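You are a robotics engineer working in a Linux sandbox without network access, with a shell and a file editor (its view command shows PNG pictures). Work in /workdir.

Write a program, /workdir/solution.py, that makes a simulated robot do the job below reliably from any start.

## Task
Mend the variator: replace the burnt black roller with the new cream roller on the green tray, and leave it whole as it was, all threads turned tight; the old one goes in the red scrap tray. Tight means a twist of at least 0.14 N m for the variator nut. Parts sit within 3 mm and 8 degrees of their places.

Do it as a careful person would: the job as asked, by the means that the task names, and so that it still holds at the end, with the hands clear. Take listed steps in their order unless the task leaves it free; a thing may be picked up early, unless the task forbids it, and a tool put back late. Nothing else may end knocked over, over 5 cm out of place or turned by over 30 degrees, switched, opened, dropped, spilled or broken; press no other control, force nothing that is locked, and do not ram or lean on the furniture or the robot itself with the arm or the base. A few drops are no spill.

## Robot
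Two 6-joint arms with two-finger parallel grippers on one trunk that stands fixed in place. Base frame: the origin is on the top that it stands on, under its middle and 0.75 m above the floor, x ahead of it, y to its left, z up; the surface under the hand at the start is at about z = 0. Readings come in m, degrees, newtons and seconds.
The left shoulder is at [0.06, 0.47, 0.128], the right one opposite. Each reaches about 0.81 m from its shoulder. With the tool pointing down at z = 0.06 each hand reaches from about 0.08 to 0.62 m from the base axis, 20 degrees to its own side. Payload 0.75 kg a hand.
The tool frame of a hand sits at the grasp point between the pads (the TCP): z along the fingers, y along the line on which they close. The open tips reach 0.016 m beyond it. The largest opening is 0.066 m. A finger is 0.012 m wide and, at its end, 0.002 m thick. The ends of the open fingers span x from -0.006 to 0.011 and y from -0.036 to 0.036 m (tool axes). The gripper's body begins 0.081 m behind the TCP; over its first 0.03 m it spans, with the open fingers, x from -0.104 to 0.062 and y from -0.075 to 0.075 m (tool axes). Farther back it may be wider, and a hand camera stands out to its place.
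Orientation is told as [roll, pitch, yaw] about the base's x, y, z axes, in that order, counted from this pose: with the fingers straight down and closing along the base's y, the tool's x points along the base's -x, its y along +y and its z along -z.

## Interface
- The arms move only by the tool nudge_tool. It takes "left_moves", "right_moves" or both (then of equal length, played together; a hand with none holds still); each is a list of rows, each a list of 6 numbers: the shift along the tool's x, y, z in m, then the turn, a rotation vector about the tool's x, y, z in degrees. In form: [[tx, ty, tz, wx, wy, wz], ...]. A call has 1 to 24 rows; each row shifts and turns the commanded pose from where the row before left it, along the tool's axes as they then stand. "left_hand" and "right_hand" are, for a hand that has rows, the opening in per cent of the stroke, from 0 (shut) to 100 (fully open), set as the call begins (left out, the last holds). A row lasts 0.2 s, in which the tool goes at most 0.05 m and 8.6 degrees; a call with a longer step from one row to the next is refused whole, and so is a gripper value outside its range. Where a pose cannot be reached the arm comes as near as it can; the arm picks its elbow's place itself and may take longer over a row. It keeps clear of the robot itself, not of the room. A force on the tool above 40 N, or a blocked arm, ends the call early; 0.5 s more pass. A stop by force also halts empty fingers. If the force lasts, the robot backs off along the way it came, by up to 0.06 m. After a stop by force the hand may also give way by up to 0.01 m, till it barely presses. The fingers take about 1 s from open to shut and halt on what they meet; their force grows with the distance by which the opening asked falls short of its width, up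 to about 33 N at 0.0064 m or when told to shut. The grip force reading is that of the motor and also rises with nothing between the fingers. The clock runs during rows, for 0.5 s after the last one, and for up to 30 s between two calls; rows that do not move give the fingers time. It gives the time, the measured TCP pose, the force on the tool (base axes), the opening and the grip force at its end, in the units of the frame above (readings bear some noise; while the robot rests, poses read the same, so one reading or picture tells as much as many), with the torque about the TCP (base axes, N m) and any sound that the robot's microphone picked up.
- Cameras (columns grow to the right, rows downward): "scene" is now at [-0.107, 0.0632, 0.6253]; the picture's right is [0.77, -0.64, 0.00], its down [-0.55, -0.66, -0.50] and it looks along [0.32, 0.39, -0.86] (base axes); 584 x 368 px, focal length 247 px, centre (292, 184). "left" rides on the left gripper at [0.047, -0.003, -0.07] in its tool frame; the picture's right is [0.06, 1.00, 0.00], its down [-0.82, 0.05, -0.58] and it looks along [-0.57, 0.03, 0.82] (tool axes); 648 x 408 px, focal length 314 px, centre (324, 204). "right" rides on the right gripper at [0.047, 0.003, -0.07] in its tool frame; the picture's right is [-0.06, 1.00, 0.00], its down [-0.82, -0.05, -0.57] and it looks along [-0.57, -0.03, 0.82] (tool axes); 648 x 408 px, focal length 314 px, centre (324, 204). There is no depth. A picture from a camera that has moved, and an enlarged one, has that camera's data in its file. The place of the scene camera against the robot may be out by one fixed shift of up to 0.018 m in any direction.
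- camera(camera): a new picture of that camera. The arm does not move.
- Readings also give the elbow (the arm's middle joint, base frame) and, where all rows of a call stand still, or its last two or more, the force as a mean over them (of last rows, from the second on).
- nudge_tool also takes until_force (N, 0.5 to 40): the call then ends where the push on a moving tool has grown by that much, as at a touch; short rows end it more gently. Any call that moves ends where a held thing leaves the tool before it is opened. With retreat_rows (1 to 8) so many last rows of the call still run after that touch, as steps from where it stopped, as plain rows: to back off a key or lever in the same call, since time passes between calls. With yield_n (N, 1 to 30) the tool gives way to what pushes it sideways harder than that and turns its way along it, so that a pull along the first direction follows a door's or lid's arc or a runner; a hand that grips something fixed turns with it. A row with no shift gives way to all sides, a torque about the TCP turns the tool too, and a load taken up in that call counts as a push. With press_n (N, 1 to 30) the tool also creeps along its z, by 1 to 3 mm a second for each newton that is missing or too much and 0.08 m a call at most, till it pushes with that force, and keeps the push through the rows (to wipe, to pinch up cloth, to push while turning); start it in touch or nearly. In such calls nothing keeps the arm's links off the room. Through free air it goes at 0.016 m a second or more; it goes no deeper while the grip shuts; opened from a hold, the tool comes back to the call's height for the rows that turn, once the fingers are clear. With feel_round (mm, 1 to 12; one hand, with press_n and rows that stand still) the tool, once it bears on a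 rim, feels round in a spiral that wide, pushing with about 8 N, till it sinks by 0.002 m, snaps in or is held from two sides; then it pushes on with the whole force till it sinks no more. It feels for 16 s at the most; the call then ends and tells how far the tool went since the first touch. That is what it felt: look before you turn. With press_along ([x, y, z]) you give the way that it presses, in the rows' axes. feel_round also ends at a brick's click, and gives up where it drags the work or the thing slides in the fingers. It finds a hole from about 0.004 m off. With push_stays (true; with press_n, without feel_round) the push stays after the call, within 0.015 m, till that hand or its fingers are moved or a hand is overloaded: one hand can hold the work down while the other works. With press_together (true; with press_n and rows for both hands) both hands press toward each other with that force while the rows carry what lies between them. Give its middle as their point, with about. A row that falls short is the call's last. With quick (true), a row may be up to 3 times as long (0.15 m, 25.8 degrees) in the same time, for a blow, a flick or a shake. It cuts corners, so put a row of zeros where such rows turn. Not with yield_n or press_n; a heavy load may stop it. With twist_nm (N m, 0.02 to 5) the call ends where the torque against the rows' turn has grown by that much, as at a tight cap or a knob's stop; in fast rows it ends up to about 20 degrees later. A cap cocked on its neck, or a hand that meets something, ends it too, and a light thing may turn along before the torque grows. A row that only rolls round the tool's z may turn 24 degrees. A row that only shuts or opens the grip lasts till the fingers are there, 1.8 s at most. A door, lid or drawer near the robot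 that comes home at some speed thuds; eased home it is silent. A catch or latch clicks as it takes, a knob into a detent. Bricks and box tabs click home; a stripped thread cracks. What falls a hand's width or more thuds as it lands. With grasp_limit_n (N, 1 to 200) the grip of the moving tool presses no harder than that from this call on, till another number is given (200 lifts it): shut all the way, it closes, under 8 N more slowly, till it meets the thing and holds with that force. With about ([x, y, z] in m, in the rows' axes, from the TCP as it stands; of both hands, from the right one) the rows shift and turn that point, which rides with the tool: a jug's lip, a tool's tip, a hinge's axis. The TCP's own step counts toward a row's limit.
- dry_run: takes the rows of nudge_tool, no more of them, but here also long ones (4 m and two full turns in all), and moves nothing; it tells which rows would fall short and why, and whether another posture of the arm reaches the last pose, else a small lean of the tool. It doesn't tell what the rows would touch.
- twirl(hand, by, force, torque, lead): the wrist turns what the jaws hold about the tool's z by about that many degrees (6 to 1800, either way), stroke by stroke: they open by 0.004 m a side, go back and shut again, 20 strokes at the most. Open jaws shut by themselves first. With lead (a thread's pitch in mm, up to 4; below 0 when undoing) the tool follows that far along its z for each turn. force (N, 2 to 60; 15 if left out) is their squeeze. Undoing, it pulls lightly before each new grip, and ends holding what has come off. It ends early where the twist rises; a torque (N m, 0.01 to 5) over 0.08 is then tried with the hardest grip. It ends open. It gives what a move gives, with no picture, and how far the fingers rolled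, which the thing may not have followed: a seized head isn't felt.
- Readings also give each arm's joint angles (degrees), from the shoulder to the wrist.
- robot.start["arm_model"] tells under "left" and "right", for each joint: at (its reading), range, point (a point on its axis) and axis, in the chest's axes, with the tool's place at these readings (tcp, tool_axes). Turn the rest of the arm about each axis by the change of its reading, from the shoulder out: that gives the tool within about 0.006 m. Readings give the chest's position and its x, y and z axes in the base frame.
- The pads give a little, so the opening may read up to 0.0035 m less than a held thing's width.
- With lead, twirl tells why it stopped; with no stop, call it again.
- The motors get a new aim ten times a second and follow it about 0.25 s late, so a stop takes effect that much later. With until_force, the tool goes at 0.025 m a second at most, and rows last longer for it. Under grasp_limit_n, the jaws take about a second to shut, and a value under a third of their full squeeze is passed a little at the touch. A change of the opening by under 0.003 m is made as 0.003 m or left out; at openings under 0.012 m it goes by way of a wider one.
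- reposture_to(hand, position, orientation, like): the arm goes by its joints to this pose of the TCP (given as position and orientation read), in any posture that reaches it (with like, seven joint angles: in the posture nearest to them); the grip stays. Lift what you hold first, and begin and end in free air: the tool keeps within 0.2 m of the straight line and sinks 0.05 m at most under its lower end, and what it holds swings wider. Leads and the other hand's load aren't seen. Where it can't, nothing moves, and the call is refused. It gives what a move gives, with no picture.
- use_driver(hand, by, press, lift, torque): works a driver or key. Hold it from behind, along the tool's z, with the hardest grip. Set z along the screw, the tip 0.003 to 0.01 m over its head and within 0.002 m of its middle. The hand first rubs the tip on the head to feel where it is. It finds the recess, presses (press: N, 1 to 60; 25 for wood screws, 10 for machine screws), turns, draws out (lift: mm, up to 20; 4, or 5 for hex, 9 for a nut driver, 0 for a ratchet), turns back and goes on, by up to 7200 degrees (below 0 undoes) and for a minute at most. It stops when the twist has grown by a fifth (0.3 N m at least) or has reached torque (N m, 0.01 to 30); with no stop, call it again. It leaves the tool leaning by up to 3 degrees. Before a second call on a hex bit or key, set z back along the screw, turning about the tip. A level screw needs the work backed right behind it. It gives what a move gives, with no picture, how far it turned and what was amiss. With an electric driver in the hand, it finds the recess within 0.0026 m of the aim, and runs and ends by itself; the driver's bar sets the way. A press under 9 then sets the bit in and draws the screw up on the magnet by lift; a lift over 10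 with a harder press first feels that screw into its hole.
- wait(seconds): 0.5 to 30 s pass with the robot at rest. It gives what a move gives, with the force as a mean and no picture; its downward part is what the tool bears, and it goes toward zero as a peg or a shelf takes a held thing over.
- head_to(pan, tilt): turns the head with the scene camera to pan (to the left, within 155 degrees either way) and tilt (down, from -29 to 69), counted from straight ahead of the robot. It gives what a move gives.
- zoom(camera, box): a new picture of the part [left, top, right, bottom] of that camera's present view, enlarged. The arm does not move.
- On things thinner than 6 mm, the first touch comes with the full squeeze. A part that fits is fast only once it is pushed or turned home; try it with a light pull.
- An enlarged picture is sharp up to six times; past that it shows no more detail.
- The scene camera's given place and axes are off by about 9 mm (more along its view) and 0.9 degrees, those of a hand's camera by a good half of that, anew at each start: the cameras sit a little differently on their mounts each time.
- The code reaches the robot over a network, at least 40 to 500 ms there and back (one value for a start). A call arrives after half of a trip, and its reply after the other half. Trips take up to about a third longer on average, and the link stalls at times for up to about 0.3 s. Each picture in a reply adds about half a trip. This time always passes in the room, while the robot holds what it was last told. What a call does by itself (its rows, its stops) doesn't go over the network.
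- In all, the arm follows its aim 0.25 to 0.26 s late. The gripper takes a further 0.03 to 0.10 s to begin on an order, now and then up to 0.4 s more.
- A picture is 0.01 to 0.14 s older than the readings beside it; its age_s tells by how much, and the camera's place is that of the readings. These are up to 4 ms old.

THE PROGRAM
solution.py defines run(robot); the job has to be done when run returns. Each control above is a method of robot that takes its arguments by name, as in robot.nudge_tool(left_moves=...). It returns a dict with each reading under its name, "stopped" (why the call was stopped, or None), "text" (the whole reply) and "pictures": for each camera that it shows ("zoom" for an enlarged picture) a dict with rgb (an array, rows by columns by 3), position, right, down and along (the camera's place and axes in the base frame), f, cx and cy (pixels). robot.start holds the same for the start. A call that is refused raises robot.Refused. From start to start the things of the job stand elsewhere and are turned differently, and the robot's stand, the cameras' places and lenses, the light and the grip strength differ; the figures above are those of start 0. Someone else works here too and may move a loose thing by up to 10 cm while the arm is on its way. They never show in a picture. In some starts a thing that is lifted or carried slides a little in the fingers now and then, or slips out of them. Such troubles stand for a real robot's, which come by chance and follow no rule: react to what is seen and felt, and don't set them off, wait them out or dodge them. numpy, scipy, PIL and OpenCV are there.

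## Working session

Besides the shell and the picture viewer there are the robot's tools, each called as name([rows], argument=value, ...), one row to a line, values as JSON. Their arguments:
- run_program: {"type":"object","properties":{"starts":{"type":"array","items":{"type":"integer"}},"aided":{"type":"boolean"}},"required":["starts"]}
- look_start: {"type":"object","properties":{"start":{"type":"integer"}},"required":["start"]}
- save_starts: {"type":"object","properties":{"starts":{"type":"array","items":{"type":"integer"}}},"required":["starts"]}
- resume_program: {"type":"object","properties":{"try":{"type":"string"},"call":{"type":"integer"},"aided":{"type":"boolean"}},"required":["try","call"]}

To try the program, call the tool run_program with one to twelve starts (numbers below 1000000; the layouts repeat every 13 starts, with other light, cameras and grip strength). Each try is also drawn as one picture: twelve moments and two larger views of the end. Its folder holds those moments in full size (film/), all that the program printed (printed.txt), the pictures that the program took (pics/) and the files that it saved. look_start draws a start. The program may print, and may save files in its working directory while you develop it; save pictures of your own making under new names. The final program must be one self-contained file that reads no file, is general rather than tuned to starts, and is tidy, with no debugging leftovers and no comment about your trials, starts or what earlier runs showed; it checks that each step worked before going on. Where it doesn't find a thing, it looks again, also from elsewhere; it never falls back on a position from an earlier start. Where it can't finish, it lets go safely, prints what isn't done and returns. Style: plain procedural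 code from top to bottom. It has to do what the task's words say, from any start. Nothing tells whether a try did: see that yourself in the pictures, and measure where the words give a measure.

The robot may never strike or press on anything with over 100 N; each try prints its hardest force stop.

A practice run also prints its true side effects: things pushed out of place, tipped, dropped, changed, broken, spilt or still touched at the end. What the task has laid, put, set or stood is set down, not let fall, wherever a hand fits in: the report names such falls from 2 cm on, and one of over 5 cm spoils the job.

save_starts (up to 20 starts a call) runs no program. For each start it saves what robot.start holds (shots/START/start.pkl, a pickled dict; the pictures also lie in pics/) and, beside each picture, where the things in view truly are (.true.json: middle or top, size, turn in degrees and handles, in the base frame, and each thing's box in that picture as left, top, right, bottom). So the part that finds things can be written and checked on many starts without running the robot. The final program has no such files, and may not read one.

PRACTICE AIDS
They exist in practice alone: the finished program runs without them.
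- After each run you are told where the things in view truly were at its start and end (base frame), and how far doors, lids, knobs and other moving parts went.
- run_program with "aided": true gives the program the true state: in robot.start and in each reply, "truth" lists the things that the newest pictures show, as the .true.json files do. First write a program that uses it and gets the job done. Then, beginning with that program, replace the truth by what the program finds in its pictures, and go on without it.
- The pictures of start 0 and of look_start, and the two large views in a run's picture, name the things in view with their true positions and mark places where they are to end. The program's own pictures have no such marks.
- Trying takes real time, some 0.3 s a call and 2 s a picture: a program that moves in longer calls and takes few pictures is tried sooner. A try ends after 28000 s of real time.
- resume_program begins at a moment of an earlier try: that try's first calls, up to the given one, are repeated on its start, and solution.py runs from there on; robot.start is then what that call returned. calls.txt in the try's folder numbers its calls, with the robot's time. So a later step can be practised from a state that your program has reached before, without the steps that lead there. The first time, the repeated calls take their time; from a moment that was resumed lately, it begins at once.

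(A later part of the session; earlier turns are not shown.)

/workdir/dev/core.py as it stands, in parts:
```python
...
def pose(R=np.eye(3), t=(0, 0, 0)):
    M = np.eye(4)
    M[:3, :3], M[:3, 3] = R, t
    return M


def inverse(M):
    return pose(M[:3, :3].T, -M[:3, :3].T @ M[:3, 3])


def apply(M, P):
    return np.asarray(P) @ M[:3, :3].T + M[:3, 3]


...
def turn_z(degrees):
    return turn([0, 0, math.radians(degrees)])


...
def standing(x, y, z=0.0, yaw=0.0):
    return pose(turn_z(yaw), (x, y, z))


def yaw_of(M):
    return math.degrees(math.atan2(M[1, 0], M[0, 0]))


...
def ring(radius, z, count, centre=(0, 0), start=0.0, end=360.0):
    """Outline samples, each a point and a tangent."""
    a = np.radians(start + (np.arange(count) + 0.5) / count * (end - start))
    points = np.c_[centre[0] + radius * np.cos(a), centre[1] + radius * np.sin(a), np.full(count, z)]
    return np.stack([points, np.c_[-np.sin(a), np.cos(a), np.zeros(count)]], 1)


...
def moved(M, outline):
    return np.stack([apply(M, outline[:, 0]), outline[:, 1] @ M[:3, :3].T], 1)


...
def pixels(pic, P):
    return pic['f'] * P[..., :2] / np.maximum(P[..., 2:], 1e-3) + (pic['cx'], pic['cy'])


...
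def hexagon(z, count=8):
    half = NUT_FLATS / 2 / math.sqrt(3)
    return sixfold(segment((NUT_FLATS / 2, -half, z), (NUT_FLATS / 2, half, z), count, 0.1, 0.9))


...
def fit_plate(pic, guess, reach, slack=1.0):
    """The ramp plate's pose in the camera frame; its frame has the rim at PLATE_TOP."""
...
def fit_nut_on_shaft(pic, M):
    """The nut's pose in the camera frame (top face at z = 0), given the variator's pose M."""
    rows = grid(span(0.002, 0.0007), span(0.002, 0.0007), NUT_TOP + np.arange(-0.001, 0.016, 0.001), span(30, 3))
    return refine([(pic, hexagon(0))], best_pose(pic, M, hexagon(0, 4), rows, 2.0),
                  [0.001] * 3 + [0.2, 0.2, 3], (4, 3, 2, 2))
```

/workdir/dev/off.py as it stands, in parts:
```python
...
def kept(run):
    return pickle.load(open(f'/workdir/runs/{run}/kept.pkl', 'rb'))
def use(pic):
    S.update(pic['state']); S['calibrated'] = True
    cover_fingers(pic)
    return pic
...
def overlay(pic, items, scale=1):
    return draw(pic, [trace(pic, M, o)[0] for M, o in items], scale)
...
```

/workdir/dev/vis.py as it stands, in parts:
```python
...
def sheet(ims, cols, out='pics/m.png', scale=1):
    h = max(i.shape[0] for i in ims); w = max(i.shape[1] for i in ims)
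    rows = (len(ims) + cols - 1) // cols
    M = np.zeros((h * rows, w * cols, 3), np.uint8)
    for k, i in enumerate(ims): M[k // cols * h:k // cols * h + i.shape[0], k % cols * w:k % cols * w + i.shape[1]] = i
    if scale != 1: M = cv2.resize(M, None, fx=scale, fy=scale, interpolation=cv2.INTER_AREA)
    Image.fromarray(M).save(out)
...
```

View /workdir/pics/m.png

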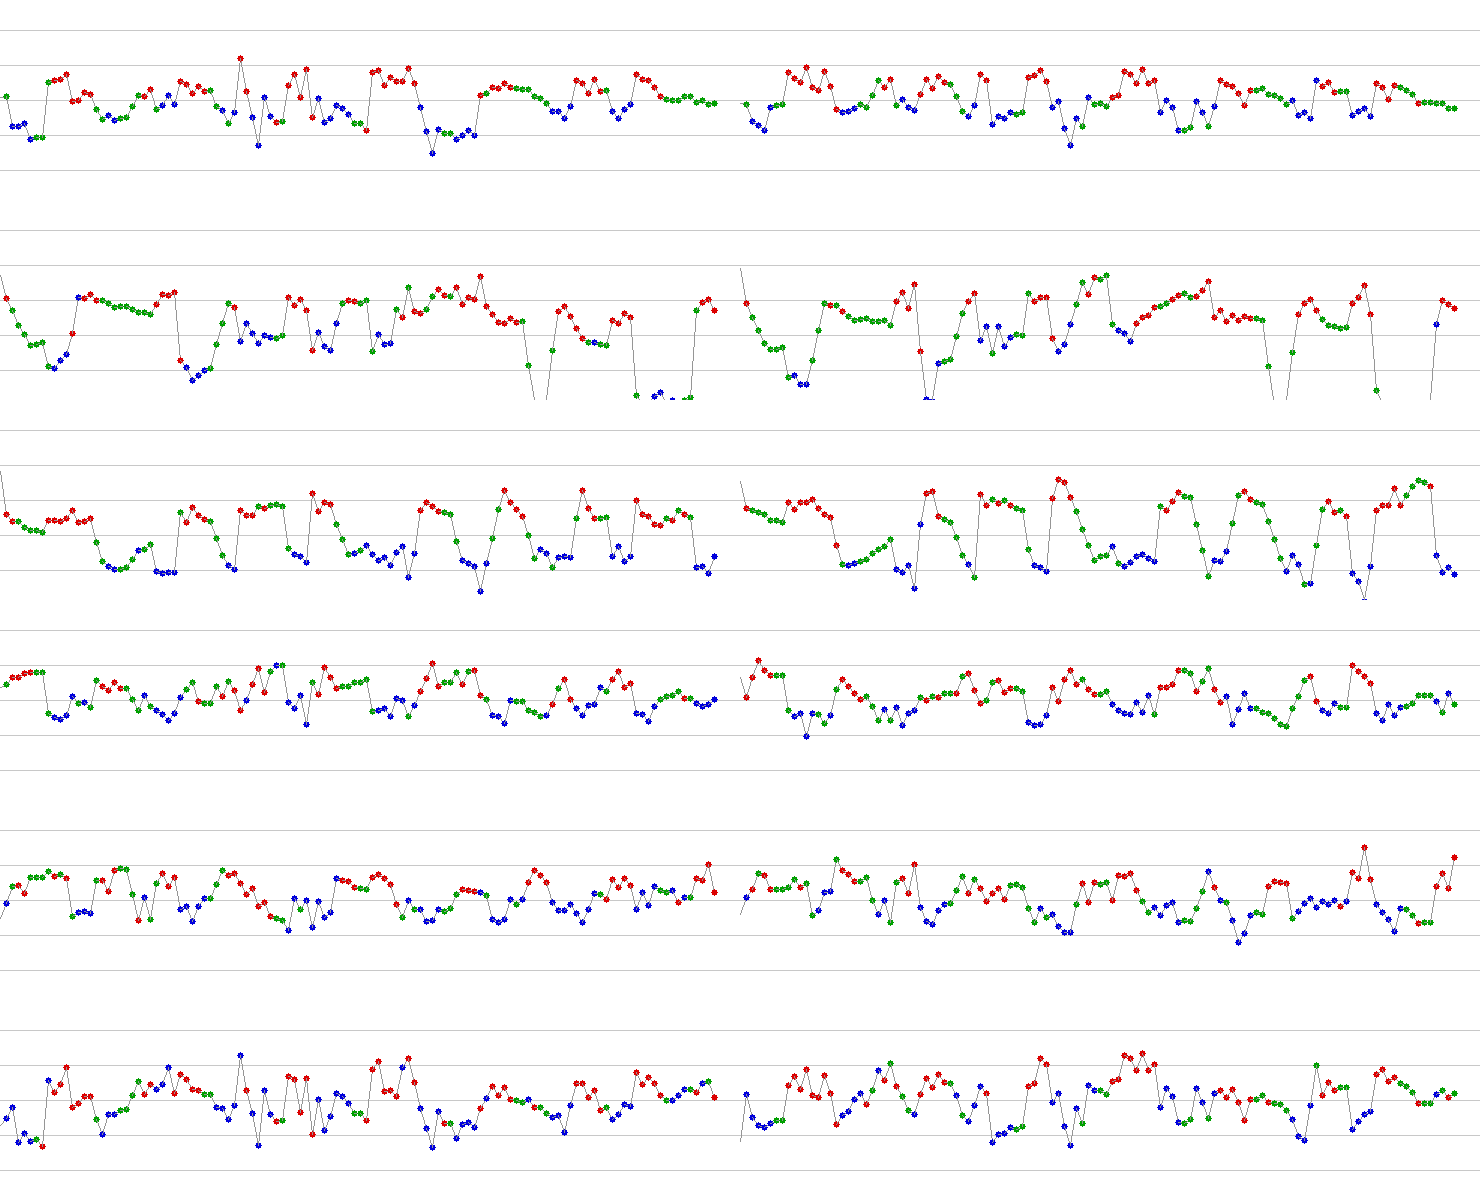

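```bash
cd /workdir/dev; cat > t7.py <<'EOF'
from off import *
K = kept('009_start0'); K8 = kept('008_start0')
V = standing(0.3164, 0.289, 0, -69.6)
ims = []
def big(pic, M, items, c, r):
    uv = pixels(pic, apply(M, c)); s = 640 / (2 * r)
    im = overlay(pic, [(M, o) for o in items], s)
    x, y = (uv * s).astype(int); im = np.pad(im, ((400, 400), (400, 400), (0, 0)))
    return im[y + 400 - 300:y + 400 + 300, x + 400 - 240:x + 400 + 240]
for pic, items, z in ((K[3], [ring(.0125, .073, 40), ring(.009, .073, 40), ring(.0125, .064, 40), ring(.005, .089, 30)], .073),
                   (K[8], [ring(.0135, .064, 40), ring(.009, .064, 40), ring(.0135, .052, 40), ring(.005, .089, 30)], .073),
                   (K8[3], [hexagon(.0865), ring(.0135, .0755, 40), ring(.0065, .0865, 40), ring(.005, .089, 30)], .08)):
    use(pic); M, q = fit_plate(pic, V, 0.004)
    if z == .08:
        N, q = fit_nut_on_shaft(pic, M); items[0] = moved(pose(turn_z(yaw_of(inverse(M) @ N))), items[0])
    ims.append(big(pic, M, items, (0, 0, z), 130))
for i, c in ((0, (324, 165)), (2, (340, 120)), (5, (324, 160))):
    im = cv2.resize(K[i]['rgb'][c[1] - 75:c[1] + 75, c[0] - 60:c[0] + 60], None, fx=4, fy=4, interpolation=cv2.INTER_CUBIC); ims.append(im)
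sheet(ims, 3, '../pics/m.png')
EOF
python t7.py
```

```text
(no output)
```

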